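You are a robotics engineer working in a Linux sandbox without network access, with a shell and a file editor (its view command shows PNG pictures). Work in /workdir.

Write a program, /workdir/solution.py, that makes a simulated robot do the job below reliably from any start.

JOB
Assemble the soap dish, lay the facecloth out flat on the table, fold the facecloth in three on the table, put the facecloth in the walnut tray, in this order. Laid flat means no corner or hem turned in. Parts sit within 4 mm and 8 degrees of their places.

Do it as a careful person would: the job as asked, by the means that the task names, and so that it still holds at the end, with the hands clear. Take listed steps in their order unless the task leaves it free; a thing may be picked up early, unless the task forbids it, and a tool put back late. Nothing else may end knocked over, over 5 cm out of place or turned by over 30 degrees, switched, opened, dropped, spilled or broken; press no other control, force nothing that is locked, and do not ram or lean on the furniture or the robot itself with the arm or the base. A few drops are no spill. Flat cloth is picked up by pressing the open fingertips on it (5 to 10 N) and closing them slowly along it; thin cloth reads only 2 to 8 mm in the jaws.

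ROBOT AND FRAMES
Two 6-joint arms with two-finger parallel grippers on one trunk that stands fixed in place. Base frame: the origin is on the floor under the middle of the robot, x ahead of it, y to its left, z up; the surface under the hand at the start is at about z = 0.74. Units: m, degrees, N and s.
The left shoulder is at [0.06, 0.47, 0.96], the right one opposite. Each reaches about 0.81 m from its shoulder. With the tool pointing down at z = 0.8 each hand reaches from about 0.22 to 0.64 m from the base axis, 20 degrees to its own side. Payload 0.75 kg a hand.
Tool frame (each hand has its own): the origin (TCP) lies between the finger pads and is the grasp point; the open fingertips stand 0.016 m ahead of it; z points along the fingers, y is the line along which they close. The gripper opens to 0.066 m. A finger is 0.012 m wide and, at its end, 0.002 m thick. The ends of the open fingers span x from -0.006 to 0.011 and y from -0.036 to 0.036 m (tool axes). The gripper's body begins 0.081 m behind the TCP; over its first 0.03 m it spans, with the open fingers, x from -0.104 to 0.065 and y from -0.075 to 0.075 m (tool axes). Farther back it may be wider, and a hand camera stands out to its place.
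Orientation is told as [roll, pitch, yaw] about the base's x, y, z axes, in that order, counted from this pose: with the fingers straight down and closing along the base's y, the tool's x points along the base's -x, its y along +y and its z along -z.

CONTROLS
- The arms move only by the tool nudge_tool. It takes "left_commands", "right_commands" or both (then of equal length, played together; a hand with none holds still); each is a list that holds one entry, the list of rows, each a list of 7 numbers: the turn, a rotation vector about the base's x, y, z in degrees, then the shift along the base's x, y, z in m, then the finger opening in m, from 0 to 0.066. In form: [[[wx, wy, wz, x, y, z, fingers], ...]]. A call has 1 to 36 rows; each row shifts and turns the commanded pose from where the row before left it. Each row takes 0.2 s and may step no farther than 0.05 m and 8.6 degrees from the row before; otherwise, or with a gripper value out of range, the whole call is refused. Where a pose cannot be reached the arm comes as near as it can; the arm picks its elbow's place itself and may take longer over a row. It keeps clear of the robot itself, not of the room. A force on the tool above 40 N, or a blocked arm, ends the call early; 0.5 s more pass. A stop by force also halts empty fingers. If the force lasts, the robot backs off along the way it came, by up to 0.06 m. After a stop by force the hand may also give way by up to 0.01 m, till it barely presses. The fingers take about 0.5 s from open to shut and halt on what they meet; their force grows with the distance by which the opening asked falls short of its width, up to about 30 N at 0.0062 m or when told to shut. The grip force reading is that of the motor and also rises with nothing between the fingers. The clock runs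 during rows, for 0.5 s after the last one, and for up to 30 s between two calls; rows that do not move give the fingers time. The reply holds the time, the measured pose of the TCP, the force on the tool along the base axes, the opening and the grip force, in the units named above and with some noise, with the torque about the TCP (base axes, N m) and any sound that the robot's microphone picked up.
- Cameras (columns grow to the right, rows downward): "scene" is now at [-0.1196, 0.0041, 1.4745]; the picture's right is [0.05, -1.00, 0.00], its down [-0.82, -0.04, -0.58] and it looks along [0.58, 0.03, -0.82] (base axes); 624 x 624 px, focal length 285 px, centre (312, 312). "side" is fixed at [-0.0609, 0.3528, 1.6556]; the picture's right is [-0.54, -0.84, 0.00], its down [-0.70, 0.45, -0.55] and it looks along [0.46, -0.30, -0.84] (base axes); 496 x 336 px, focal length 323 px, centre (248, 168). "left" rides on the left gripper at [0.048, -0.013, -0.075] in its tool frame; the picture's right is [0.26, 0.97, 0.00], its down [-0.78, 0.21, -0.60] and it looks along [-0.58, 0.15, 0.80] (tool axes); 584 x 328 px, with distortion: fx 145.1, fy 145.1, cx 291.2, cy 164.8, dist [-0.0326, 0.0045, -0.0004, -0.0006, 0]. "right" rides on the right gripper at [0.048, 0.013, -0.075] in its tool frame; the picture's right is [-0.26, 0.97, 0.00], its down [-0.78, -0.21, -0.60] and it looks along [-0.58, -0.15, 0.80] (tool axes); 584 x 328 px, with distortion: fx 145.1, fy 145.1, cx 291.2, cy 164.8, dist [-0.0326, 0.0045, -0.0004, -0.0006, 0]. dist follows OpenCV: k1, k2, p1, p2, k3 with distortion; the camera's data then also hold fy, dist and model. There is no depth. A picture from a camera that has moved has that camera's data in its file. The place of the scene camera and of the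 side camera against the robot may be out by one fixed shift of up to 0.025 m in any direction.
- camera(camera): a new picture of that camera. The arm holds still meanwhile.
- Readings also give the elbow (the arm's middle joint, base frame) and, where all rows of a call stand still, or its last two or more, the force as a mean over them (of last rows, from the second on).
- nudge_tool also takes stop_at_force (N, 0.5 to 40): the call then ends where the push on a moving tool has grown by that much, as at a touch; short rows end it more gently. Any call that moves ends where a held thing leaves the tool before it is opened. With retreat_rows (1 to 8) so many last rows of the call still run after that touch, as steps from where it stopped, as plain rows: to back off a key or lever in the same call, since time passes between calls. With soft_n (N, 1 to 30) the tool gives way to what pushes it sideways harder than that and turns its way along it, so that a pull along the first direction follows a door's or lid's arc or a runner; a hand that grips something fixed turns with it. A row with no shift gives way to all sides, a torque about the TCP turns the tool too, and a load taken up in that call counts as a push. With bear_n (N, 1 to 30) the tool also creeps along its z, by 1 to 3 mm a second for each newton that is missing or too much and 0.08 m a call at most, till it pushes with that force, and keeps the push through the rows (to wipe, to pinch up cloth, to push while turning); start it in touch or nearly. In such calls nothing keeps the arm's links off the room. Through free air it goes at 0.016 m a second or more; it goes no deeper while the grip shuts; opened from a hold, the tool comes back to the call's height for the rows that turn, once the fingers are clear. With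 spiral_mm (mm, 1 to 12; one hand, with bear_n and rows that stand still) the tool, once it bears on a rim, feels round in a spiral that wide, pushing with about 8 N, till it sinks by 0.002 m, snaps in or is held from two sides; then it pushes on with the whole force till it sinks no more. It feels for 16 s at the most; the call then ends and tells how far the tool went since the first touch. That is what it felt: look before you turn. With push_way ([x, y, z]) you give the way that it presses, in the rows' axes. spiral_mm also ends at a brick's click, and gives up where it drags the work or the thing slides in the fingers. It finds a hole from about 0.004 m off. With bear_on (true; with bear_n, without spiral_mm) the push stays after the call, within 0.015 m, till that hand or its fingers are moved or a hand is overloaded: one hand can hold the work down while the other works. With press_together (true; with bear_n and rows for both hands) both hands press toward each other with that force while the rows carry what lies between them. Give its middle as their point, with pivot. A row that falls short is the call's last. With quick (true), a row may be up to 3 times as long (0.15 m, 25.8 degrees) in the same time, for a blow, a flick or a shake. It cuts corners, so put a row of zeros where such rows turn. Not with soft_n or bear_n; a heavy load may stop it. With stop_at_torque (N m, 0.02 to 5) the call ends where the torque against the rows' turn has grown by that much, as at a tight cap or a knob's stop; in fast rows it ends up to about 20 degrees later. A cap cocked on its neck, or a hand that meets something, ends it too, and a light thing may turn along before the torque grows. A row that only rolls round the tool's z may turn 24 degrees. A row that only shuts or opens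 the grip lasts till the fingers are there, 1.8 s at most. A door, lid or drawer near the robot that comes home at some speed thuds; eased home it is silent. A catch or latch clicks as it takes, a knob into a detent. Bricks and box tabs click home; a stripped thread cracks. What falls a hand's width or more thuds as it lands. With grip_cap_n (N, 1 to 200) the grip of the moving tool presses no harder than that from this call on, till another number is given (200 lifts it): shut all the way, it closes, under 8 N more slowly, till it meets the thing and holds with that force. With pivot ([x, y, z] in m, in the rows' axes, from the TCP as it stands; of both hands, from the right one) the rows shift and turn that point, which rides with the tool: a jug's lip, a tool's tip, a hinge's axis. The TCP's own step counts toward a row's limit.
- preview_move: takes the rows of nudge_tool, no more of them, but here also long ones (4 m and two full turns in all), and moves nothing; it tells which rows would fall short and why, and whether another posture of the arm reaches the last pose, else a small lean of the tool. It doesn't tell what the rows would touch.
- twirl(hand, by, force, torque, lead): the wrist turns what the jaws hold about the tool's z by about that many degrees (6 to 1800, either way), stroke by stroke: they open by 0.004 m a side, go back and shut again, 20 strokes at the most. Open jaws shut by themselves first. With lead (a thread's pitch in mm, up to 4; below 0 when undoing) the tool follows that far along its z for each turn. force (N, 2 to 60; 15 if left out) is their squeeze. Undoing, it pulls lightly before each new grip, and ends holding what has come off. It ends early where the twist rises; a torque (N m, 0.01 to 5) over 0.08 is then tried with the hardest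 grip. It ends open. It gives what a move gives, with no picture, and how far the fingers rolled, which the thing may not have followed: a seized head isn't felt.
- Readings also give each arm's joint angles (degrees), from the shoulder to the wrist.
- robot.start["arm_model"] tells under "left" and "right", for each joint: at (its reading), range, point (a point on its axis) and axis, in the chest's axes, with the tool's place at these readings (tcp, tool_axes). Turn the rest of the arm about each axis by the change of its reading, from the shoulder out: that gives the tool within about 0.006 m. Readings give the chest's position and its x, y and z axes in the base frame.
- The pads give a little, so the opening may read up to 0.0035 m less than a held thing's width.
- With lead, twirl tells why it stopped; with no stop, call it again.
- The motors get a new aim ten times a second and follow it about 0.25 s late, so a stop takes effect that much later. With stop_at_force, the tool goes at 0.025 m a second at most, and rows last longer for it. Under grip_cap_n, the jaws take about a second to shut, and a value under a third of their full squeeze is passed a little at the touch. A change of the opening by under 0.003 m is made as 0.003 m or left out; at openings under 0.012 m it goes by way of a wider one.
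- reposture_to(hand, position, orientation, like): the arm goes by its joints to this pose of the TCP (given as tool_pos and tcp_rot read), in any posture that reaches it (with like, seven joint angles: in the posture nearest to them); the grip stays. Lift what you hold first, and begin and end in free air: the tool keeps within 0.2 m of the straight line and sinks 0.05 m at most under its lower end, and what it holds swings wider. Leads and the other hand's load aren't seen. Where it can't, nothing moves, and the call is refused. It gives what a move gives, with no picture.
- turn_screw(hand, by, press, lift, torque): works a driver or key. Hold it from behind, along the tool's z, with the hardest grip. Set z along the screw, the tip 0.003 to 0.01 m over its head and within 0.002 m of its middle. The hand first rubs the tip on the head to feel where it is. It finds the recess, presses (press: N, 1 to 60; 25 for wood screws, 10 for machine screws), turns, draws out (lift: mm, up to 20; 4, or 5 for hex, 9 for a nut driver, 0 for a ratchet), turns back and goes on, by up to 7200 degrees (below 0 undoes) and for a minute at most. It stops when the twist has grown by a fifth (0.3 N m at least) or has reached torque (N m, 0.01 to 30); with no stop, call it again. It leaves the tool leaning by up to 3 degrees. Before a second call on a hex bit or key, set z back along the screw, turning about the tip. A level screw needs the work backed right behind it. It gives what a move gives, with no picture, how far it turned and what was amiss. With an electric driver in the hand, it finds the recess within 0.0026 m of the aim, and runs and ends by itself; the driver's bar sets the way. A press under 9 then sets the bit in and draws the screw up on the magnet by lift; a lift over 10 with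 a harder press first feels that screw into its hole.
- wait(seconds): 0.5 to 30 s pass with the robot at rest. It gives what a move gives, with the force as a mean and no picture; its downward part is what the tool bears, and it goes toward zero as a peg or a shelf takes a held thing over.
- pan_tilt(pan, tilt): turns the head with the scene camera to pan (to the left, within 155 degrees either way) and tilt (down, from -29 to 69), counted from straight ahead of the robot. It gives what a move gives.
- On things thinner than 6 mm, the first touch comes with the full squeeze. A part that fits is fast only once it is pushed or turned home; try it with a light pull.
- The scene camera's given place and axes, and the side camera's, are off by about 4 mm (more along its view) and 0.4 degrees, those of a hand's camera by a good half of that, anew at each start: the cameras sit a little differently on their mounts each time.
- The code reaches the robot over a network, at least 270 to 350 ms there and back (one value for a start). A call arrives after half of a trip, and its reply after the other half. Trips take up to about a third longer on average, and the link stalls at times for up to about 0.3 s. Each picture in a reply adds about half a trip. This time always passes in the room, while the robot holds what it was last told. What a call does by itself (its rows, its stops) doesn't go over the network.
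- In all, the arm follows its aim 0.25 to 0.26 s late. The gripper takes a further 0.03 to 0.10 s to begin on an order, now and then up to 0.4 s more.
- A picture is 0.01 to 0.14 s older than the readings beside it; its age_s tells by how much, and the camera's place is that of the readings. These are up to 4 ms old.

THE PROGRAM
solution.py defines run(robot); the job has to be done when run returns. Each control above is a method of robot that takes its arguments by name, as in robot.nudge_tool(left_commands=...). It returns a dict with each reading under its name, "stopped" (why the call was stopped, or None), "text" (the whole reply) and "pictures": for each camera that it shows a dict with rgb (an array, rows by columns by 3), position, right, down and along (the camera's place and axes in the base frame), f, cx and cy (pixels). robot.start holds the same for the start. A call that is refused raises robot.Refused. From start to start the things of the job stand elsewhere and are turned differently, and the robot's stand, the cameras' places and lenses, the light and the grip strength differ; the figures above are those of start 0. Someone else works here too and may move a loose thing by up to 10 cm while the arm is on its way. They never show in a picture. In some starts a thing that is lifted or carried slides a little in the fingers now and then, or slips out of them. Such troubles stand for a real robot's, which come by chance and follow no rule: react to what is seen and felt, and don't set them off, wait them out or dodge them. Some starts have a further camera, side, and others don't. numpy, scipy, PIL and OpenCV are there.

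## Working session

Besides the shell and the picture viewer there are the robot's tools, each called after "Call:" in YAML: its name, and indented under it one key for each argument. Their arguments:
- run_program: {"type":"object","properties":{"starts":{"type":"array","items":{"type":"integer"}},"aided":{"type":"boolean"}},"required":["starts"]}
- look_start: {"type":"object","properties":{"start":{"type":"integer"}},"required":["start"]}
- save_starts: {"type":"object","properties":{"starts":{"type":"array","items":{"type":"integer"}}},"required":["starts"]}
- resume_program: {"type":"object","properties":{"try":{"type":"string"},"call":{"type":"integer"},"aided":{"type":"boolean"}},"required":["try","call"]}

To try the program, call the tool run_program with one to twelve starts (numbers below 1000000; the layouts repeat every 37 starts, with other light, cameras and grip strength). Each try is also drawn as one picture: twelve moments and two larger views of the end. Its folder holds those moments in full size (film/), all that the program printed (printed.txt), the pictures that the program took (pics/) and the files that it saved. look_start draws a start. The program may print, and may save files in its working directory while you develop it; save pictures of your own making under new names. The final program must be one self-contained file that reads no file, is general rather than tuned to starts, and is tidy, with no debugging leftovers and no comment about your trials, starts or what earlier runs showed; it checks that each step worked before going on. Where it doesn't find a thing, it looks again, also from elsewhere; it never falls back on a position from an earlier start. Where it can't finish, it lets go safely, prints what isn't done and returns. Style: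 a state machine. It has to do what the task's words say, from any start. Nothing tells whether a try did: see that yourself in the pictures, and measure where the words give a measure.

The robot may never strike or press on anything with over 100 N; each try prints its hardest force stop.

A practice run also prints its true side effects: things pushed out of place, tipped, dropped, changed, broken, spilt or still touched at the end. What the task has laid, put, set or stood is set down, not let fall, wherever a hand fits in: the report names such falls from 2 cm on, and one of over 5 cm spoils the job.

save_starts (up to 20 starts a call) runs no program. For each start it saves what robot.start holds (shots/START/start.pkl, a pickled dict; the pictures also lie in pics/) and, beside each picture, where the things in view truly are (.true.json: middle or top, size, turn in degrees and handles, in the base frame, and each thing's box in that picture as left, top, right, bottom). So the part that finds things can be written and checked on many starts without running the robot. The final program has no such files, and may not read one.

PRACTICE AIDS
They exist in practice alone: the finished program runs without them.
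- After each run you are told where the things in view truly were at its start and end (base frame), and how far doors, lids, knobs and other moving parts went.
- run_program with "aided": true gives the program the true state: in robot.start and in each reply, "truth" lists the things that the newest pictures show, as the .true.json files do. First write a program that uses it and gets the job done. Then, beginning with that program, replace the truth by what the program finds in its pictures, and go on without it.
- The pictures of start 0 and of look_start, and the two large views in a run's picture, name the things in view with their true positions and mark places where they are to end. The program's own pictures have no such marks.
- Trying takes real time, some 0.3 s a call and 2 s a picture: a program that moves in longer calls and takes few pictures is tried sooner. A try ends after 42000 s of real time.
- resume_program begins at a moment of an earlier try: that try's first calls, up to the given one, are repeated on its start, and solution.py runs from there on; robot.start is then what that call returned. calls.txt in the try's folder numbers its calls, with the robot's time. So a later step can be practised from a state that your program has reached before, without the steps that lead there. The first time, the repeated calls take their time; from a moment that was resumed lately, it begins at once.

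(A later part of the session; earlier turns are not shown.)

```bash
cd /workdir && cat dev/a_motion.py dev/b_vision.py
```

```text
import copy
import functools

import cv2
import numpy as np
from scipy import ndimage, spatial
from scipy.spatial.transform import Rotation

HANDS = ("left", "right")
UP = np.array([0.0, 0.0, 1.0])

# ---------------------------------------------------------------- the arms

SHOULDER = {"left": np.array([0.06, 0.47, 0.96]), "right": np.array([0.06, -0.47, 0.96])}
UPPER_ARM, UPPER_ARM_BEND, FOREARM, TOOL_LENGTH = 0.30585, 11.227, 0.3, 0.1997
FINGERTIP = 0.016
OPEN = 0.066
JOINT_GIVE = np.array([0.40, 0.47, 0.24, 2.5, 1.15, 2.5])                # degrees per N m
FRICTION_RISING = np.array([-0.25, -1.45, -1.4, -0.05, -0.25, -0.04])   # N m, refined on the way
FRICTION_FALLING = np.array([0.2, 2.6, 1.85, 0.05, 0.25, 0.02])


LOG = []  # DEV


def unit(v):
    v = np.asarray(v, float)
    return v / max(np.linalg.norm(v), 1e-12)


def heading(v):
    return float(np.degrees(np.arctan2(v[1], v[0])))


def way(degrees):
    return np.array([np.cos(np.radians(degrees)), np.sin(np.radians(degrees))])


def wrap(degrees, period=360.0):
    return (degrees + period / 2) % period - period / 2


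def at(xy, z):
    return np.array([xy[0], xy[1], z], float)


def turn(vector):
    return Rotation.from_rotvec(vector, degrees=True).as_matrix()


def turn_between(start, end):
    return Rotation.from_matrix(end @ start.T).as_rotvec(degrees=True)


def rot_z(degrees):
    c, s = way(degrees)
    return np.array([[c, -s, 0], [s, c, 0], [0, 0, 1.0]])


def rot_y(degrees):
    c, s = way(degrees)
    return np.array([[c, 0, s], [0, 1.0, 0], [-s, 0, c]])


def pointing(yaw, lean=0.0, toward=0.0):
    """Tool axes with the fingers down, turned by yaw, their tips then leant toward a heading."""
    c, s = way(toward)
    return turn(lean * np.array([s, -c, 0.0])) @ rot_z(yaw) @ np.diag([-1.0, 1.0, -1.0])


def forward(hand, q):
    """TCP place, tool axes, and each joint's axis and a point on it."""
    waist = rot_z(q[0])
    elbow = SHOULDER[hand] + UPPER_ARM * (waist @ rot_y(q[1] + UPPER_ARM_BEND))[:, 2]
    forearm = waist @ rot_y(q[1] + q[2])
    wrist = elbow + FOREARM * forearm[:, 2]
    rolled = forearm @ rot_z(q[3])
    tool = rolled @ rot_y(q[4]) @ rot_z(q[5])
    axes = np.array([UP, waist[:, 1], waist[:, 1], forearm[:, 2], rolled[:, 1], tool[:, 2]])
    points = np.array([SHOULDER[hand], SHOULDER[hand], elbow, wrist, wrist, wrist])
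    return wrist + TOOL_LENGTH * tool[:, 2], tool, axes, points


def inverse(hand, position, tool):
    w = position - TOOL_LENGTH * tool[:, 2] - SHOULDER[hand]
    d = np.linalg.norm(w)
    slope = np.degrees(np.arctan2(np.hypot(w[0], w[1]), w[2]))
    above = np.degrees(np.arccos(np.clip((UPPER_ARM**2 + d * d - FOREARM**2) / (2 * UPPER_ARM * d), -1, 1)))
    below = np.degrees(np.arccos(np.clip((FOREARM**2 + d * d - UPPER_ARM**2) / (2 * FOREARM * d), -1, 1)))
    shoulder = slope - above - UPPER_ARM_BEND
    m = (rot_z(heading(w)) @ rot_y(slope + below)).T @ tool
    return np.array([heading(w), shoulder, slope + below - shoulder, heading(m[:2, 2]),
                     np.degrees(np.arccos(np.clip(m[2, 2], -1, 1))), heading([-m[2, 0], m[2, 1]])])


def reachable(hand, position, tool):
    q = inverse(hand, position, tool)
    return -60 < q[1] < 60 and 42 < q[2] < 160 and abs(q[3]) < 120 and 15 < q[4] < 116 and abs(q[5]) < 165


def reaching(hand, position, yaw, lean=0):
    """The most upright tool axes with this yaw that the arm can hold at a place."""
    outward = heading(position - SHOULDER[hand])
    for degrees in range(lean, 85):
        tool = pointing(yaw, degrees, outward)
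        if reachable(hand, position, tool):
            return tool
    return pointing(yaw, 60, outward)


class Arms:
    """Moves both hands along paths, leading each joint by what its friction holds back."""

    def __init__(self, robot):
        self.robot = robot
        self.reply = robot.start
        self.offsets = {h: np.zeros(6) for h in HANDS}
        self.jaw = {h: 0.0 if self.reply[h + "_gripper_force"] > 8 else min(self.width(h), OPEN) for h in HANDS}
        self.friction = {h: {1: FRICTION_RISING.copy(), -1: FRICTION_FALLING.copy()} for h in HANDS}

    def joints(self, hand):
        """The joint angles as the motors read them."""
        turned = Rotation.from_euler("xyz", self.reply[hand + "_tcp_rot"], degrees=True).as_matrix()
        return inverse(hand, np.array(self.reply[hand + "_tool_pos"], float), turned @ pointing(0))

    def pose(self, hand):
        return forward(hand, self.joints(hand) + self.offsets[hand])[:2]

    def position(self, hand):
        return self.pose(hand)[0]

    def tool(self, hand):
        return self.pose(hand)[1]

    def width(self, hand):
        return float(self.reply[hand + "_grip_width"])

    def torques(self, hand):
        _, _, axes, points = forward(hand, self.joints(hand))
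        arm = np.cross(axes[:3], points[3] - points[:3]) @ np.array(self.reply[hand + "_force"], float)
        return np.r_[arm, axes[3:] @ np.array(self.reply[hand + "_wrist_torque"], float)]

    def send(self, rows, **options):
        count = max(len(r) for r in rows.values())
        rows = {h: [[float(x) for x in row] for row in r] + [[0.0] * 6 + [float(r[-1][6])]] * (count - len(r))
                for h, r in rows.items()}
        for first in range(0, count, 36):
            part = {h: r[first:first + 36] for h, r in rows.items()}
            self.reply = self.robot.nudge_tool(**{h + "_commands": [r] for h, r in part.items()}, **options)
            self.jaw.update({h: r[-1][6] for h, r in part.items()})
            if self.reply["stopped"] or "out of reach" in self.reply["text"]:
                return False
        return True

    def wait(self, seconds):
        self.reply = self.robot.wait(seconds=seconds)

    def follow(self, paths, step=0.025, twist=6.0, jaw=None, settle=False, free=True, ease=1, **options):
        """paths: for each hand the same number of (position, tool axes), passed together."""
        poses = {h: [self.pose(h)] for h in paths}
        for goals in zip(*paths.values()):
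            legs = {h: (poses[h][-1], p - poses[h][-1][0], turn_between(poses[h][-1][1], tool))
                    for h, (p, tool) in zip(paths, goals)}
            count = int(np.ceil(max(max(np.linalg.norm(shift) / step, np.linalg.norm(spin) / twist, 1e-6)
                                    for _, shift, spin in legs.values())))
            for h, ((p, tool), shift, spin) in legs.items():
                poses[h] += [(p + shift * k / count, turn(spin * k / count) @ tool) for k in range(1, count + 1)]
        rows, runs = {}, {}
        for h in paths:
            steps, runs[h] = self.lead(h, poses[h])
            rows[h] = steps
        rows = self.within_limits(rows, ease)
        rows = {h: [list(s) + [self.jaw[h] if jaw is None else jaw] for s in r] for h, r in rows.items()}
        before = {h: (self.joints(h), self.torques(h)) for h in paths}  # DEV
        done = self.send(rows, **options)
        if settle:
            self.wait(0.5)
        for h in paths:  # DEV
            LOG.append(dict(hand=h, q0=before[h][0], t0=before[h][1], q1=self.joints(h), t1=self.torques(h), goal=inverse(h, *poses[h][-1]) - self.offsets[h], run=runs[h], settle=settle, rise=self.friction[h][1].copy(), fall=self.friction[h][-1].copy(), width=self.width(h)))  # DEV
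        if done and free:
            for h in paths:
                torques = self.torques(h)
                for j in np.flatnonzero(np.abs(runs[h]) > (0.8 if settle else 3.0)):
                    known = self.friction[h][int(np.sign(runs[h][j]))]
                    known[j] += (0.8 if settle else 0.3) * np.clip(torques[j] - known[j], -0.6, 0.6)
        return done

    def lead(self, hand, poses):
        """Steps of the commanded pose that make the real one pass these poses; each joint's last run."""
        lag = -JOINT_GIVE * self.torques(hand)
        rising, falling = (-JOINT_GIVE * self.friction[hand][s] for s in (1, -1))
        q = inverse(hand, *poses[0]) - self.offsets[hand]
        position, tool = forward(hand, q + lag)[:2]
        steps, run = [], np.zeros(6)
        for pose in poses[1:]:
            change = wrap(inverse(hand, *pose) - self.offsets[hand] - q)
            q = q + change
            run = np.where(run * change > 0, run + change, change)
            lag = np.clip(lag, falling, rising)
            lag = lag + (np.where(change > 0, rising, falling) - lag) * np.minimum(np.abs(change) / 0.25, 1.0)
            new_position, new_tool = forward(hand, q + lag)[:2]
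            steps.append(np.r_[turn_between(tool, new_tool), new_position - position])
            position, tool = new_position, new_tool
        return steps, run

    @staticmethod
    def within_limits(rows, ease):
        cut = {h: [] for h in rows}
        for steps in zip(*rows.values()):
            count = int(max(max(np.linalg.norm(s[:3]) / 8.4, np.linalg.norm(s[3:]) / 0.048) for s in steps)) + ease
            for h, s in zip(rows, steps):
                cut[h] += [s / count] * count
        return cut

    def go(self, goals, within=None, tries=3, **options):
        """Moves each hand to a (position, tool axes); with `within`, corrects till it is that near."""
        done = self.follow({h: [g] for h, g in goals.items()}, **options)
        for _ in range(tries if within and done else 0):
            off = {h: [g] for h, g in goals.items() if np.linalg.norm(self.position(h) - g[0]) > within}
            if not off:
                break
            self.follow(off)
        return done

    def jaws(self, hands, opening, rows=1, **options):
        return self.send({h: [[0.0] * 6 + [w] for w in np.linspace(self.jaw[h], opening, rows + 1)[1:]]
                          for h in hands}, **options)
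from a_motion import *  # JOIN

# ---------------------------------------------------------------- pictures

TABLE = 0.74
FARTHEST = 0.72
MIDDLE, DEPTH = 0.4, 0.19       # things are looked for this near to this x, between the robot's deck and the leaflet
MIX = np.array([[1 / 3, 2, 0], [1 / 3, -2, 2], [1 / 3, 0, -2]], np.float32)


def shades(rgb):
    """Brightness, redness and yellowness on a log scale, where light and colour cast only add."""
    return np.log(np.asarray(rgb, np.float32) + 12) @ MIX


class View:
    """A picture with its camera. The rows of `axes` are the picture's right, down and along."""

    def __init__(self, picture):
        self.rgb = np.asarray(picture["rgb"], np.float32)
        self.shades = shades(cv2.GaussianBlur(self.rgb, (0, 0), 0.6))
        self.eye = np.array(picture["position"], float)
        u, _, v = np.linalg.svd(np.array([picture["right"], picture["down"], picture["along"]], float))
        self.axes = u @ v
        self.lens = np.array([[picture["f"], 0, picture["cx"] - 0.5],
                              [0, picture.get("fy", picture["f"]), picture["cy"] - 0.5], [0, 0, 1]])
        self.dist = np.array(picture.get("dist", np.zeros(5)), float)
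        self.clear = np.ones(self.rgb.shape[:2], np.float32)

    def posed(self, eye, axes):
        view = copy.copy(self)
        view.eye, view.axes = eye, axes
        return view

    def hide_fingers(self):
        """Marks the black fingers, which reach in from the lower edge of a hand camera's picture."""
        dark = (cv2.blur(self.rgb, (3, 3)).max(2) < 62).astype(np.uint8)
        bulk = cv2.morphologyEx(dark, cv2.MORPH_OPEN, np.ones((9, 9), np.uint8))
        labels = cv2.connectedComponents(bulk)[1]
        fingers = np.isin(labels, labels[-12][labels[-12] > 0]).astype(np.uint8)
        for _ in range(14):
            fingers = cv2.dilate(fingers, np.ones((3, 3), np.uint8)) & dark
        self.clear = 1.0 - cv2.dilate(fingers, np.ones((7, 7), np.uint8)).astype(np.float32)

    def without(self, *things):
        """The same view with whatever lies behind these things hidden."""
        view = copy.copy(self)
        view.clear = self.clear.copy()
        for thing in things:
            rim = thing.shape.sides()[0]
            pixels = self.pixels(thing.foot + np.vstack([rim, rim + thing.shape.size[2] * UP]) @ thing.axes.T)
            hull = cv2.convexHull(np.int32(np.round(pixels)))
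            cv2.polylines(cv2.fillConvexPoly(view.clear, hull, 0.0), [hull], True, 0.0, 3)
        return view

    def in_sight(self, thing):
        """The share of a thing's outline that nothing hides."""
        points, _, _, weights = thing.shape.outline((self.eye - thing.foot) @ thing.axes)
        clear = self.sample(self.clear, self.pixels(thing.foot + points @ thing.axes.T)[None])[0] > 0.99
        return weights[clear].sum() / weights.sum()

    def shows(self, thing):
        return self.sample(self.clear, self.pixels(np.c_[thing.corners(), [thing.foot[2]] * 4])[None]).sum() > 1.5

    def wood(self):
        """The shades of the bare table top in this picture."""
        pixels = Plan((0.45, 0.0), 0.4, 0.008).pixels(self, TABLE)
        seen = self.sample(self.shades, pixels)[self.sample(self.clear, pixels) > 0.9]
        wood = seen[(seen[:, 0] > 4.6) & (seen[:, 2] > 0.15)]
        return np.median(wood, axis=0) if len(wood) > 50 else shades(WOOD)

    def pixels(self, points, eye=None, axes=None):
        d = (np.asarray(points, float) - (self.eye if eye is None else eye)) @ (self.axes if axes is None else axes).T
        depth = np.maximum(d[..., 2], 0.3 * np.hypot(d[..., 0], d[..., 1]) + 1e-9)
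        x, y = d[..., 0] / depth, d[..., 1] / depth
        k1, k2, p1, p2, k3 = self.dist
        r2 = x * x + y * y
        gain = 1 + r2 * (k1 + r2 * (k2 + r2 * k3))
        x, y = x * gain + 2 * p1 * x * y + p2 * (r2 + 2 * x * x), y * gain + p1 * (r2 + 2 * y * y) + 2 * p2 * x * y
        return np.stack([self.lens[0, 0] * x + self.lens[0, 2], self.lens[1, 1] * y + self.lens[1, 2]], -1)

    def on_level(self, pixels, z):
        flat = cv2.undistortPoints(np.asarray(pixels, float).reshape(-1, 1, 2), self.lens, self.dist)[:, 0]
        rays = np.c_[flat, np.ones(len(flat))] @ self.axes
        return self.eye + rays * ((z - self.eye[2]) / np.minimum(rays[:, 2:], -1e-3))

    def sample(self, image, pixels):
        pixels = np.asarray(pixels, np.float32)
        return cv2.remap(image, pixels[..., 0], pixels[..., 1], cv2.INTER_LINEAR, borderValue=0)


class Plan:
    """A square of the table seen from straight above: rows run along x, columns along y."""

    def __init__(self, centre, half, grain, yaw=0.0):
        self.centre, self.grain = np.array(centre[:2], float), grain
        self.middle = int(round(half / grain))
        self.turn = rot_z(yaw)[:2, :2]

    def places(self, cells):
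        return self.centre + (np.asarray(cells, float) - self.middle) * self.grain @ self.turn.T

    def cells(self, places):
        return (np.asarray(places, float)[..., :2] - self.centre) @ self.turn / self.grain + self.middle

    def grid(self):
        return self.places(np.moveaxis(np.indices((2 * self.middle + 1,) * 2), 0, -1))

    def beyond(self, first, shape):
        """Which cells of a block lie where no thing is looked for."""
        return np.abs(self.places(first + np.moveaxis(np.indices(shape), 0, -1))[..., 0] - MIDDLE) > DEPTH

    def pixels(self, view, z):
        grid = self.grid()
        return view.pixels(np.dstack([grid, np.full(grid.shape[:2], z)]))


# ---------------------------------------------------------------- rigid things

GREY, WOOD, WHITE, SHADOW = (130, 133, 138), (205, 170, 120), (232, 229, 225), (50, 48, 45)


class Shape:
    """A rounded box standing on its foot. `tell` weighs the shades so that the box is the higher."""

    def __init__(self, size, colour, tell, corner, rounding=0.0, taper=0.0, grounds=(GREY, WOOD)):
        self.size, self.colour, self.tell = np.array(size), colour, np.array(tell, np.float32)
        self.corner, self.rounding, self.taper, self.grounds = corner, rounding, taper, grounds
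        self.count = (self.size / 2 - corner) / 0.002

    def profile(self, colours, wood):
        """From the colours along lines across its outline, a value that falls where they leave it."""
        return colours / colours.max(1, keepdims=True) @ MIX @ self.tell

    def pattern(self, x, y, ground):
        inside = (np.abs(x) < self.size[0] / 2) & (np.abs(y) < self.size[1] / 2)
        return np.where(inside[..., None], self.colour, ground)

    def sides(self):
        """Points of the footprint's straight sides and their outward normals."""
        points, normals = [], []
        for k in (0, 1):
            run = self.size[1 - k] / 2 - self.corner
            along = np.linspace(-run, run, int(np.clip(round(self.count[1 - k]), 8, 30)))
            for sign in (-1, 1):
                points.append(np.outer(along, np.eye(3)[1 - k]) + sign * self.size[k] / 2 * np.eye(3)[k])
                normals.append(np.tile(sign * np.eye(3)[k], (len(along), 1)))
        return np.vstack(points), np.vstack(normals)

    def outline(self, eye):
        """Points of the outline seen from `eye`, their tangents, outward normals and weights."""
        points, normals = self.sides()
        top = points + (self.size[2] - self.rounding) * UP - self.rounding * normals
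        foot = points + self.rounding * UP - (self.rounding + self.taper) * normals
        tangents = np.cross(UP, normals)
        facing = np.einsum("ij,ij->i", np.cross(tangents, top - foot), eye - top) > 0
        core = np.where(facing[:, None], foot, top)
        across = np.cross(tangents, eye - core)
        across /= np.linalg.norm(across, axis=1, keepdims=True)
        return core + self.rounding * across, tangents, across, np.where(facing, 0.35, 1.0)


class Slats(Shape):
    """The rack: four slats on two cross bars."""
    WIDTH, PITCH = 0.010, 0.016

    def profile(self, colours, wood):
        _, red, yellow = np.moveaxis(np.log(colours) @ MIX - wood, -1, 0)
        bamboo = colours.mean(-1) * np.clip((yellow + 0.55) / 0.45, 0, 1)
        return bamboo / np.maximum(bamboo.max(1, keepdims=True), 0.5 * np.exp(wood[0]))

    def pattern(self, x, y, ground):
        inside = (np.abs(x) < self.size[0] / 2) & (np.abs(y) < self.size[1] / 2)
        slat = np.abs(y % self.PITCH - self.PITCH / 2) < self.WIDTH / 2
        gap = 0.75 * np.array(SHADOW) + 0.25 * np.array(ground)
        return np.where(inside[..., None], np.where(slat[..., None], self.colour, gap), ground)

    def outline(self, eye):
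        points, normals = [], []
        for middle in (np.arange(4) - 1.5) * self.PITCH:
            for sign in (-1, 1):
                for x in np.linspace(-0.048, 0.048, 14):
                    points.append([x, middle + sign * self.WIDTH / 2, self.size[2]])
                    normals.append([0, sign, 0])
                for y in (-0.002, 0, 0.002):
                    points.append([sign * self.size[0] / 2, middle + y, self.size[2]])
                    normals.append([sign, 0, 0])
        points, normals = np.array(points), np.array(normals, float)
        facing = np.einsum("ij,ij->i", normals, eye - points) > 0.004
        return points, np.cross(UP, normals), normals, np.where(facing, 0.15, 1.0) * (1 + 2 * np.abs(normals[:, 0]))


class Fingertips:
    """The edges of the open fingers near their tips, in the tool's axes."""

    @staticmethod
    def profile(colours, wood):
        return -(colours / colours.max(1, keepdims=True)).mean(-1)

    @staticmethod
    def outline(eye):
        far, near = np.array([-0.0006, 0.0324, 0.015]), np.array([0.0094, 0.0326, 0.015])
        lines = [(far, near, (0, 0, 1), np.linspace(0.3, 0.7, 4)),
                 (far, (-0.0122, 0.0355, -0.02), (-1, 0, 0), np.linspace(0.1, 0.8, 8)),
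                 (near, (0.0112, 0.048, -0.004), (1, 0, 0), np.linspace(0.15, 0.8, 8))]
        rows = [(mirror * (start + share * (end - start)), mirror * unit(end - start), outward)
                for mirror in np.array([[1, 1, 1], [1, -1, 1]]) for start, end, outward, shares in lines for share in shares]
        return *np.moveaxis(np.array(rows), 1, 0), np.ones(len(rows))


SHAPES = {
    "fingertips": Fingertips,
    "dish": Shape((0.1177, 0.0694, 0.0183), WHITE, (1.0, 0.0, -0.6), 0.012, 0.001, 0.002),
    "rack": Slats((0.105, 0.058, 0.0203), (215, 190, 130), (0.8, 0.0, 0.6), 0.0, grounds=(GREY, WOOD, WHITE)),
    "soap": Shape((0.0745, 0.0463, 0.024), (232, 170, 175), (0.2, 0.8, -0.4), 0.009, 0.0057),
    "grey tray": Shape((0.150, 0.290, 0.013), GREY, (0.0, -0.4, -0.8), 0.02, 0.001, 0.003, (WOOD,)),
    "walnut tray": Shape((0.348, 0.188, 0.025), (110, 75, 58), (-0.5, 0.9, -0.5), 0.025, 0.002, 0.001, (WOOD,)),
}


class Thing:
    """A shape at a place: `foot` is the middle of its underside, `axes` its own axes as columns."""

    def __init__(self, name, foot, axes):
        self.name, self.shape = name, SHAPES[name]
        self.foot, self.axes = np.array(foot, float), axes

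    @property
    def yaw(self):
        return wrap(heading(self.axes[:, 0]), 180)

    @property
    def tilt(self):
        return float(np.degrees(np.arccos(min(abs(self.axes[2, 2]), 1.0))))

    @property
    def top(self):
        return self.foot + self.shape.size[2] * self.axes[:, 2]

    def level(self, z):
        return Thing(self.name, at(self.foot, z), rot_z(self.yaw))

    def moved(self, by):
        """The thing moved by x, y, yaw and, if they are given, by z, roll and pitch."""
        x, y, yaw, z, roll, pitch = np.r_[by, np.zeros(6 - len(by))]
        return Thing(self.name, self.foot + [x, y, z], turn([roll, pitch, yaw]) @ self.axes)

    def within(self, origin, axes):
        """The same thing told in another frame."""
        return Thing(self.name, (self.foot - origin) @ axes, axes.T @ self.axes)

    def out_of(self, origin, axes):
        return Thing(self.name, origin + axes @ self.foot, axes @ self.axes)

    def corners(self, margin=0.0):
        half = self.shape.size[:2] / 2 + margin
        return self.foot[:2] + (np.array([[1, 1], [-1, 1], [-1, -1], [1, -1]]) * half) @ self.axes[:2, :2].T

    def distance(self, places):
        """How far places on the table lie outside its footprint."""
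        own = np.abs((np.asarray(places)[..., :2] - self.foot[:2]) @ self.axes[:2, :2])
        beyond = own - self.shape.size[:2] / 2 + self.shape.corner
        return np.linalg.norm(np.maximum(beyond, 0), axis=-1) + np.minimum(beyond.max(-1), 0) - self.shape.corner


def search(view, name, foot_z, centre, reach, yaws=range(-90, 90, 6)):
    """Best match of a shape's pattern within `reach` of a place: (likeness up to 1, Thing)."""
    shape = SHAPES[name]
    grain = 0.002 if shape.size[0] * shape.size[1] < 0.02 else 0.005
    half = np.round((shape.size[:2] / 2 + 5 * grain) / grain).astype(int)
    x, y = np.meshgrid(*[np.arange(-h, h + 1) * grain for h in half], indexing="ij")
    patterns = [shades(cv2.GaussianBlur(shape.pattern(x, y, g).astype(np.float32), (0, 0), 0.9)) for g in shape.grounds]
    whole = Plan(centre, reach + np.linalg.norm(half) * grain, grain)
    pixels = whole.pixels(view, foot_z + 0.8 * shape.size[2])
    clear = view.sample(view.clear, pixels)[..., None]
    seen = view.sample(view.shades, pixels)
    filled = np.where((clear > 0.9) & (whole.grid()[..., :1] < FARTHEST), seen, shades(shape.grounds[0]))
    best = (-1.0, None)
    for yaw in yaws:
        plan = Plan(centre, whole.middle * grain, grain, yaw)
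        spin = cv2.getRotationMatrix2D((whole.middle,) * 2, -yaw, 1.0)
        image = cv2.warpAffine(filled, spin, filled.shape[:2], borderMode=cv2.BORDER_REPLICATE)
        span = int(reach / grain)
        low = whole.middle - span - half
        image = image[low[0]:image.shape[0] - low[0], low[1]:image.shape[1] - low[1]]
        mean = cv2.blur(image, tuple(2 * half[::-1] + 1))
        spread = np.sqrt(np.maximum(cv2.blur(image * image, tuple(2 * half[::-1] + 1)) - mean * mean, 0).sum(2))
        spread = spread[half[0]:-half[0], half[1]:-half[1]]
        off_table = plan.beyond(low + half, spread.shape)
        for pattern in patterns:
            contrast = np.sqrt(pattern.var((0, 1)).sum())
            likeness = cv2.matchTemplate(image, pattern, cv2.TM_CCOEFF_NORMED) * np.minimum(spread / (0.6 * contrast), 1)
            hue = (mean[half[0]:-half[0], half[1]:-half[1]] - pattern.mean((0, 1)))[..., 1:]
            likeness -= np.maximum(np.linalg.norm(hue, axis=2) - 0.35, 0) + off_table
            cell = np.unravel_index(np.argmax(likeness), likeness.shape)
            if likeness[cell] > best[0]:
                best = (float(likeness[cell]), Thing(name, at(plan.places(low + half + cell), foot_z), rot_z(yaw)))
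    return best


def search_tray(view, name, centre, reach):
    """Where a tray's footprint covers most of its colour, with bare table round it: (likeness, Thing)."""
    size, grain = SHAPES[name].size, 0.005
    plan = Plan(centre, reach + 0.23, grain)
    pixels = plan.pixels(view, TABLE + 0.7 * size[2])
    light, red, yellow = np.moveaxis(view.sample(view.shades, pixels) - view.wood, -1, 0)
    if name == "walnut tray":
        tray, other = (light < -0.25) & (red > 0.08) & (red - yellow > 0.15), light > -0.22
    else:
        tray, other = (yellow < -0.27) & (light > -0.75) & (red > -0.7), (yellow > -0.2) & (light > -1.0)
    votes = (tray.astype(np.float32) - other) * (view.sample(view.clear, pixels) > 0.9) * (plan.grid()[..., 0] < FARTHEST)
    best = (-1.0, None)
    for yaw in range(-90, 90, 3):
        outside = (np.abs(Plan((0, 0), 0.23, grain, -yaw).grid()) - size[:2] / 2).max(-1)
        inner, ring = outside < 0, (outside >= 0) & (outside < 0.025)
        likeness = cv2.matchTemplate(votes, np.float32(0.65 * inner / inner.sum() - 0.35 * ring / ring.sum()), cv2.TM_CCORR)
        likeness -= plan.beyond(len(inner) // 2, likeness.shape)
        cell = np.array(np.unravel_index(np.argmax(likeness), likeness.shape))
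        if likeness.max() > best[0]:
            best = (float(likeness.max()), Thing(name, at(plan.places(cell + len(inner) // 2), TABLE), rot_z(yaw)))
    return best


def find_edges(view, thing, span):
    """Where the picture has an edge within `span` pixels of each point of a thing's outline.

    Returns the points (in the thing's axes), the edges' pixels, their normals and their weights."""
    points, tangents, outward, weights = thing.shape.outline((view.eye - thing.foot) @ thing.axes)
    place = lambda p: view.pixels(thing.foot + p @ thing.axes.T)
    pixels = place(points)
    along = place(points + 0.001 * tangents) - pixels
    normals = along[:, ::-1] * [1, -1] / np.maximum(np.linalg.norm(along, axis=1, keepdims=True), 1e-9)
    normals *= np.where(np.einsum("ij,ij->i", normals, place(points + 0.001 * outward) - pixels) < 0, -1, 1)[:, None]
    offsets = np.arange(-span - 1.5, span + 1.51, 0.5)
    lines = pixels[:, None] + offsets[:, None] * normals[:, None]
    side = normals[:, None, ::-1] * [1, -1]
    colours = 12 + sum(view.sample(view.rgb, lines + k * side) for k in (-1, 0, 1)) / 3
    profile = thing.shape.profile(colours, view.wood)
    fall = profile[:, :-4] - profile[:, 4:]
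    offsets = offsets[2:-2]
    peak = 1 + np.argmax((fall * np.exp(-0.5 * (offsets / span) ** 2))[:, 1:-1], axis=1)
    rows = np.arange(len(peak))
    before, height, after = (fall[rows, peak + k] for k in (-1, 0, 1))
    shift = offsets[peak] + 0.25 * np.clip((after - before) / np.maximum(2 * height - before - after, 1e-6), -2, 2)
    clear = view.sample(view.clear, lines)[rows, peak + 2] * view.sample(view.clear, pixels[:, None])[:, 0] > 0.99
    weights = weights * np.clip(height / 0.15, 0, 1) * (height > 0.05)
    keep = clear & (weights > 0)
    return points[keep], (pixels + shift[:, None] * normals)[keep], normals[keep], weights[keep]


def fit(model, spread, spans=(8, 5, 3, 2), known=None):
    """Fits numbers, each 0 give or take its `spread`, so that outlines meet the pictures' edges.

    model(numbers) gives a list of (view, eye, camera axes, thing); `known` edges of theirs are met first.
    Returns the numbers and, for each of that list, its edges and the share of its outline that met them."""
    spread = np.asarray(spread, float)
    numbers = np.zeros(len(spread))

    def misses(x):
        return [np.einsum("ij,ij->i", view.pixels(t.foot + points @ t.axes.T, eye, axes) - pixels, normals)
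                for (view, eye, axes, t), (points, pixels, normals, _) in zip(model(x * spread), edges)]

    for span, edges in [(s, known) for s in (60, 20, 6) if known] + [(s, None) for s in spans]:
        edges = edges or [find_edges(view.posed(eye, axes), t, span) for view, eye, axes, t in model(numbers * spread)]
        weights = np.concatenate([e[3] for e in edges])
        now = np.concatenate(misses(numbers))
        slopes = np.stack([np.concatenate(misses(numbers + 1e-3 * e)) - now for e in np.eye(len(spread))], 1) / 1e-3
        change = np.zeros(len(spread))
        for scale in np.geomspace(span, span / 3, 6):
            trust = 0.5 * weights / (1 + ((now + slopes @ change) / scale) ** 2) ** 2
            normal = slopes.T @ (slopes * trust[:, None]) + np.eye(len(spread))
            change = -np.linalg.solve(normal, slopes.T @ (trust * now) + numbers)
        numbers = numbers + change
    shares = [float(edge[3][np.abs(miss) < 1.0].sum() / t.shape.outline((eye - t.foot) @ t.axes)[3].sum())
              for (_, eye, _, t), miss, edge in zip(model(numbers * spread), misses(numbers), edges)]
    return numbers * spread, edges, shares


def refine(view, thing, spread=(0.006, 0.006, 5.0), spans=(6, 4, 2)):
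    """Fits a thing to a picture: (share of its outline that was met, Thing, edges)."""
    by, edges, shares = fit(lambda x: [(view, view.eye, view.axes, thing.moved(x))], spread, spans)
    return shares[0], thing.moved(by), edges[0]
```

```bash
cd /workdir && cat dev/c_eyes.py dev/d_cloth.py dev/e_base.py
```

```text
from b_vision import *  # JOIN

# ---------------------------------------------------------------- the cameras and the arms' errors

PARTS = ("dish", "rack", "soap")
TRAYS = ("grey tray", "walnut tray")
TRAY_FLOOR = TABLE + 0.006
ASIDE = {h: (SHOULDER[h] + [0.2, side * 0.22, 0.09], pointing(side * 20)) for h, side in zip(HANDS, (1, -1))}
JOINT_SPREAD = [1.5, 0.8, 1.0, 3.0, 2.0, 3.0]
MOUNT_SPREAD = {"scene": [0.015] * 3 + [0.4] * 3, "left": [0.0004] * 3 + [0.23] * 3, "right": [0.0004] * 3 + [0.23] * 3}


def viewpoint(hand, target, distance, yaw, lean=0.0, toward=180.0):
    """A pose from which the hand's camera sees `target` clear of the fingers, as near as the arm gets."""
    for _ in range(40):
        tool = pointing(yaw, lean, toward)
        position = target - tool @ [0.048 - 0.1 * distance, 0.0, distance - 0.075]
        if reachable(hand, position, tool):
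            break
        outward = lean * way(toward) + 3 * way(heading(target - SHOULDER[hand]))
        lean, toward = np.linalg.norm(outward), heading(outward)
    return position, tool


def camera_pose(view, mounts, offsets):
    eye, axes = mounts[view.camera]
    if view.camera not in HANDS:
        return eye, axes
    position, tool = forward(view.camera, view.joints + offsets[view.camera])[:2]
    return position + tool @ eye, axes @ tool.T


def nudged(pose, by):
    return pose[0] + by[:3], pose[1] @ turn(by[3:])


class Eyes:
    """Takes pictures and gives each the place that its camera truly had."""

    def __init__(self, arms):
        self.arms = arms
        views = {camera: View(arms.robot.start["pictures"][camera]) for camera in MOUNT_SPREAD}
        self.mounts = {"scene": (views["scene"].eye, views["scene"].axes)}
        self.given_mounts = {}
        for hand in HANDS:
            position, tool = arms.pose(hand)
            self.given_mounts[hand] = self.mounts[hand] = ((views[hand].eye - position) @ tool, views[hand].axes @ tool)

    def look(self, camera):
        return self.view(camera, self.arms.robot.camera(camera=camera)["pictures"][camera])

    def view(self, camera, picture):
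        view = View(picture)
        view.camera = camera
        if camera in HANDS:
            eye, axes = self.given_mounts[camera]
            tool = view.axes.T @ axes
            view.joints = inverse(camera, view.eye - tool @ eye, tool)
            view.hide_fingers()
        view.eye, view.axes = camera_pose(view, self.mounts, self.arms.offsets)
        return view

    def measure_mount(self, hand, views):
        """Finds a hand camera's true place on its tool from where it sees the open fingertips."""
        eye, axes = self.given_mounts[hand]
        tips = Thing("fingertips", np.zeros(3), np.eye(3))
        bare = [copy.copy(view) for view in views]
        for view in bare:
            view.clear = np.ones_like(view.clear)
        shift, _, shares = fit(lambda x: [(v, eye + x, axes, tips) for v in bare], [0.003] * 3, (12, 8, 5, 3, 2))
        self.mount_dev = (shift, shares)  # DEV
        if max(shares) > 0.5:
            self.mounts[hand] = (eye + shift, axes)

    def calibrate(self, views, things):
        """Finds the errors of both arms and of the scene camera with which all pictures show the same things.

        Returns the things where they truly are, and for each camera how much of them it met."""
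        for hand in HANDS:
            self.measure_mount(hand, [view for view in views if view.camera == hand])
        seen = []
        for view in views:
            view.eye, view.axes = camera_pose(view, self.mounts, self.arms.offsets)
            for thing in filter(view.shows, things.values()):
                likeness, found = find(view, thing.name, thing.foot, 0.08)
                if found:
                    found = found.moved([0, 0, 180 * (found.axes[:, 0] @ thing.axes[:, 0] < 0)])
                    tilts = [0.01, 0.01, 4.0] + ([0.008, 4.0, 4.0] if view.camera in HANDS else [0.012, 0.4, 0.4])
                    share, _, edges = refine(view, found, tilts, (8, 6, 4, 2))
                    if share > 0.35:
                        seen.append((view, thing.name, edges))
        spread = np.r_[JOINT_SPREAD * 2, np.ravel(list(MOUNT_SPREAD.values())), [0.05, 0.05, 10.0] * len(things),
                       ([0.0003] * 3 + [0.06] * 3) * len(views)]

        def unpack(x):
            joints, mounts, moves, plays = np.split(x, np.cumsum([12, 18, 3 * len(things)]))
            return ({c: nudged(self.mounts[c], by) for c, by in zip(MOUNT_SPREAD, mounts.reshape(-1, 6))},
                    dict(zip(HANDS, joints.reshape(-1, 6))),
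                    {n: things[n].moved(by) for n, by in zip(things, moves.reshape(-1, 3))}, plays.reshape(-1, 6))

        def model(x):
            mounts, offsets, placed, plays = unpack(x)
            poses = {view: nudged(camera_pose(view, mounts, offsets), play) for view, play in zip(views, plays)}
            return [(view, *poses[view], placed[name]) for view, name, _ in seen]

        if not seen:
            return things, dict.fromkeys(MOUNT_SPREAD, 0.0)
        numbers, _, shares = fit(model, spread, (3, 2), [edges for _, _, edges in seen])
        self.mounts, self.arms.offsets, placed, self.plays = unpack(numbers)
        self.shares = [(views.index(v), n[:4], round(s, 2)) for (v, n, _), s in zip(seen, shares)]  # DEV
        return placed, {c: sum(s for (view, _, _), s in zip(seen, shares) if view.camera == c) for c in MOUNT_SPREAD}


def find(view, name, centre, reach, foot_z=TRAY_FLOOR):
    """Roughly where a picture shows a thing: (likeness, Thing or None)."""
    likeness, thing = search_tray(view, name, centre, reach) if name in TRAYS else search(view, name, foot_z, centre, reach)
    return likeness, thing if likeness > (0.4 if name in TRAYS else 0.45) else None
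from c_eyes import *  # JOIN

# ---------------------------------------------------------------- the cloth in a picture

LONG, SHORT = 0.32, 0.28
CLOTH_TOP = TABLE + 0.003


def cross(a, b):
    return a[..., 0] * b[..., 1] - a[..., 1] * b[..., 0]


class Tip:
    """A point of the cloth's outline where it turns: its place, its angle and the heading into the cloth."""

    def __init__(self, place, angle, inward, blunt=0.0, thickness=0.0):
        self.place, self.angle, self.inward, self.blunt, self.thickness = place, angle, inward, blunt, thickness

    def doubt(self):
        """Under 1 for what looks like a flat corner of the cloth."""
        return ((self.angle - 92) / 14) ** 2 + (max(self.blunt - 0.004, 0) / 0.003) ** 2


class Outline:
    """The cloth's outline on a level, as points STEP apart that run round it against the clock."""
    STEP = 0.002

    def __init__(self, points):
        if cross(points, np.roll(points, -1, 0)).sum() < 0:
            points = points[::-1]
        points = np.vstack([points, points[:1]])
        run = np.r_[0, np.cumsum(np.linalg.norm(np.diff(points, axis=0), axis=1))]
        self.points = np.stack([np.interp(np.arange(0, run[-1], self.STEP), run, p) for p in points.T], 1)
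        self.area = cross(self.points, np.roll(self.points, -1, 0)).sum() / 2

    def stretch(self, first, last):
        return self.points[np.arange(first, last + 1) % len(self.points)]

    def tips(self):
        ahead, back = (np.roll(self.points, k, 0) - self.points for k in (-12, 12))
        angles = np.degrees(np.arctan2(cross(ahead, back), (ahead * back).sum(1))) % 360
        tips = []
        for i in np.flatnonzero((angles == ndimage.minimum_filter1d(angles, 21, mode="wrap")) & (angles < 150)):
            lines = []
            for side in (self.stretch(i + 3, i + 17), self.stretch(i - 17, i - 3)):
                along = np.linalg.svd(side - side.mean(0))[2][0]
                lines.append((side.mean(0), along * np.sign(along @ (side.mean(0) - self.points[i]))))
            (p, u), (q, v) = lines
            angle = np.degrees(np.arctan2(cross(u, v), u @ v)) % 360
            meet = p + u * cross(q - p, v) / max(cross(u, v), 0.1)
            blunt = np.linalg.norm(self.stretch(i - 5, i + 5) - meet, axis=1).min()
            place = meet if blunt < 0.006 else self.points[i]
            tips.append(Tip(place, angle, heading(u) + angle / 2, blunt))
        return tips

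    def rectangle(self, along):
        """Its four sharpest tips, if it fills them: near left, far left, far right, near right, seen along a heading."""
        tips = sorted(sorted(self.tips(), key=Tip.doubt)[:4], key=lambda t: (along - t.inward) % 360)
        if len(tips) < 4:
            return None
        corners = np.array([t.place for t in tips])
        spanned = cross(corners[2] - corners[0], corners[1] - corners[3]) / 2
        return tips if abs(self.area / max(spanned, 1e-6) - 1) < 0.08 else None

    def strip(self):
        """The middles of both ends of the smallest box round it, and that box's length and width."""
        a, b, c, d = cv2.boxPoints(cv2.minAreaRect(np.float32(self.points * 1000))).astype(float) / 1000
        ends = max(((a + b) / 2, (c + d) / 2), ((b + c) / 2, (d + a) / 2), key=lambda e: np.linalg.norm(e[0] - e[1]))
        return ends, *sorted((np.linalg.norm(a - b), np.linalg.norm(b - c)), reverse=True)

    def folded_in_three(self, slack=0.0):
        _, length, width = self.strip()
        return (abs(length - SHORT - 0.005) < 0.022 + slack and 0.3 * LONG < width < 0.42 * LONG + slack
                and self.area > (0.82 - 4 * slack) * length * width)


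def sides(tips):
    """The lengths of a rectangle's left, far, right and near side."""
    corners = np.array([t.place for t in tips])
    return np.linalg.norm(np.roll(corners, -1, 0) - corners, axis=1)


def greenness(view):
    """Near 0 on the table and under 0.2 on grey or white, but about 0.6 on the cloth."""
    light = cv2.GaussianBlur(view.rgb, (0, 0), 0.5) / np.exp(view.wood @ np.linalg.inv(MIX)).astype(np.float32)
    return (light[..., 1] - light[..., 0]) / np.maximum(light[..., 1], 0.2)


def find_cloth(view, z=CLOTH_TOP):
    """The Outline of the largest patch of the cloth's colour on the table, or None."""
    green = greenness(view)
    x, y, _ = view.on_level(np.indices(green.shape)[::-1].reshape(2, -1).T, z).T.reshape(3, *green.shape)
    labels, count = ndimage.label((green > 0.38) & (x > 0.1) & (x < FARTHEST + 0.1) & (np.abs(y) < 0.8))
    sizes = np.bincount(labels.ravel())[1:]
    if not count or sizes.max() < 200:
        return None
    near = cv2.dilate(np.uint8(labels == 1 + np.argmax(sizes)), np.ones((7, 7), np.uint8))
    fine = cv2.resize(green * near, None, fx=4, fy=4, interpolation=cv2.INTER_CUBIC) > 0.25
    cells = max(cv2.findContours(np.uint8(fine), cv2.RETR_EXTERNAL, cv2.CHAIN_APPROX_NONE)[0], key=len)[:, 0]
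    pixels = ndimage.gaussian_filter1d((cells + 0.5) / 4 - 0.5, 2.0, axis=0, mode="wrap")
    return Outline(view.on_level(pixels, z)[:, :2])


def find_leaflet(view):
    """The places on the table that the white leaflet at the back stands on or hides."""
    plan = Plan((0.7, 0.0), 0.7, 0.01)
    light, red, yellow = np.moveaxis(view.sample(view.shades, plan.pixels(view, TABLE)) - view.wood, -1, 0)
    grid = plan.grid()
    labels, count = ndimage.label((light > -0.15) & (yellow < -0.3) & (red > -0.7) & (np.abs(grid[..., 0] - 0.75) < 0.2))
    sizes = np.bincount(labels.ravel())[1:]
    return grid[np.isin(labels, 1 + np.flatnonzero(sizes > 30))] if count else np.zeros((0, 2))
from d_cloth import *  # JOIN

# ---------------------------------------------------------------- the job


class GiveUp(Exception):
    """The job can't be taken further."""


class Station:
    """The arms, the cameras and what is known of the things on the table."""

    def __init__(self, robot):
        self.arms = Arms(robot)
        self.eyes = Eyes(self.arms)
        self.things = {}
        self.leaflet = np.zeros((0, 2))

    def travel(self, goals, **options):
        """A move through free air, taken up again more slowly if it was stopped."""
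        for step in (0.03, 0.02, 0.012):
            if self.arms.go(goals, step=step, **options):
                return True
        return False

    def find_things(self, view):
        """Adds the things that a picture shows and that aren't known yet."""
        for name in ("soap", "dish", "rack") + TRAYS:
            near = [t.foot for t in self.things.values() if "walnut tray" not in (name, t.name)]
            if name not in self.things:
                thing = find(view, name, *((near[0], 0.28) if near else ((MIDDLE, 0.0), 0.65)))[1]
                if thing:
                    self.things[name] = thing

    def look_round(self):
        """Finds things with the scene camera, and those that it misses with the hands' cameras."""
        self.travel(ASIDE, jaw=OPEN)
        scene = self.eyes.look("scene")
        self.find_things(scene)
        for hand, target in (("left", (0.28, 0.24)), ("right", (0.36, -0.36)), ("left", (0.3, 0.05))):
            if len(self.things) < len(PARTS + TRAYS):
                self.travel({**ASIDE, hand: viewpoint(hand, at(target, TABLE), 0.3, 0, 15)})
                self.find_things(self.eyes.look(hand))
        return scene

    def track(self, view, name):
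        """Follows a tray that has been moved; whether it has."""
        known = self.things[name]
        found = find(view, name, known.foot, 0.14)[1]
        if found:
            share, found, _ = refine(view, found, (0.01, 0.01, 4.0), (8, 6, 4, 2))
            shift = max(np.linalg.norm(found.foot - known.foot), 0.003 * abs(wrap(found.yaw - known.yaw, 180)))
            if shift > 0.008 and share > refine(view, known, (0.002, 0.002, 0.5), (3, 2))[0] + 0.1:
                print("   moved:", name, known.foot, found.foot)  # DEV
                found = found.moved([0, 0, 180 * (found.axes[:, 0] @ known.axes[:, 0] < 0)])
                for other, thing in self.things.items():
                    if other == name or known.distance(thing.foot) < 0:
                        self.things[other] = thing.within(known.foot, known.axes).out_of(found.foot, found.axes)
                return True
        return False

    def tour(self):
        """Pictures of both trays from each hand, for the calibration."""
        grey, walnut = (self.things[name].foot for name in TRAYS)
        views = []
        for poses in ({"left": (grey, 0.28, -5, 12), "right": (walnut, 0.36, 0, 22)},
                      {"left": (grey, 0.22, -35, 15, 90), "right": (walnut, 0.30, -65, 10, -60)},
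                      {"left": (walnut, 0.48, 0, 35, -90)}, {"right": (grey, 0.36, 0, 30, 90)}):
            self.travel({**ASIDE, **{hand: viewpoint(hand, *pose) for hand, pose in poses.items()}})
            views += [self.eyes.look(hand) for hand in poses]
        return views

    def survey(self):
        """Finds all rigid things and calibrates the arms and cameras on them; whether that worked."""
        self.things = {}
        scene = self.look_round()
        if len(self.things) < len(PARTS + TRAYS):
            return False
        views = self.tour()
        self.travel(ASIDE)
        later = self.eyes.look("scene")
        for name, thing in self.things.items():
            before, after = (find(view, name, thing.foot, 0.12)[1] for view in (scene, later))
            if before and (after is None or np.linalg.norm(before.foot - after.foot) > 0.008):
                print("   moved:", name)  # DEV
                return False
        self.things, met = self.eyes.calibrate([scene] + views, self.things)
        print("   met", {k: round(v, 1) for k, v in met.items()})  # DEV
        return min(met.values()) > 1.5
```

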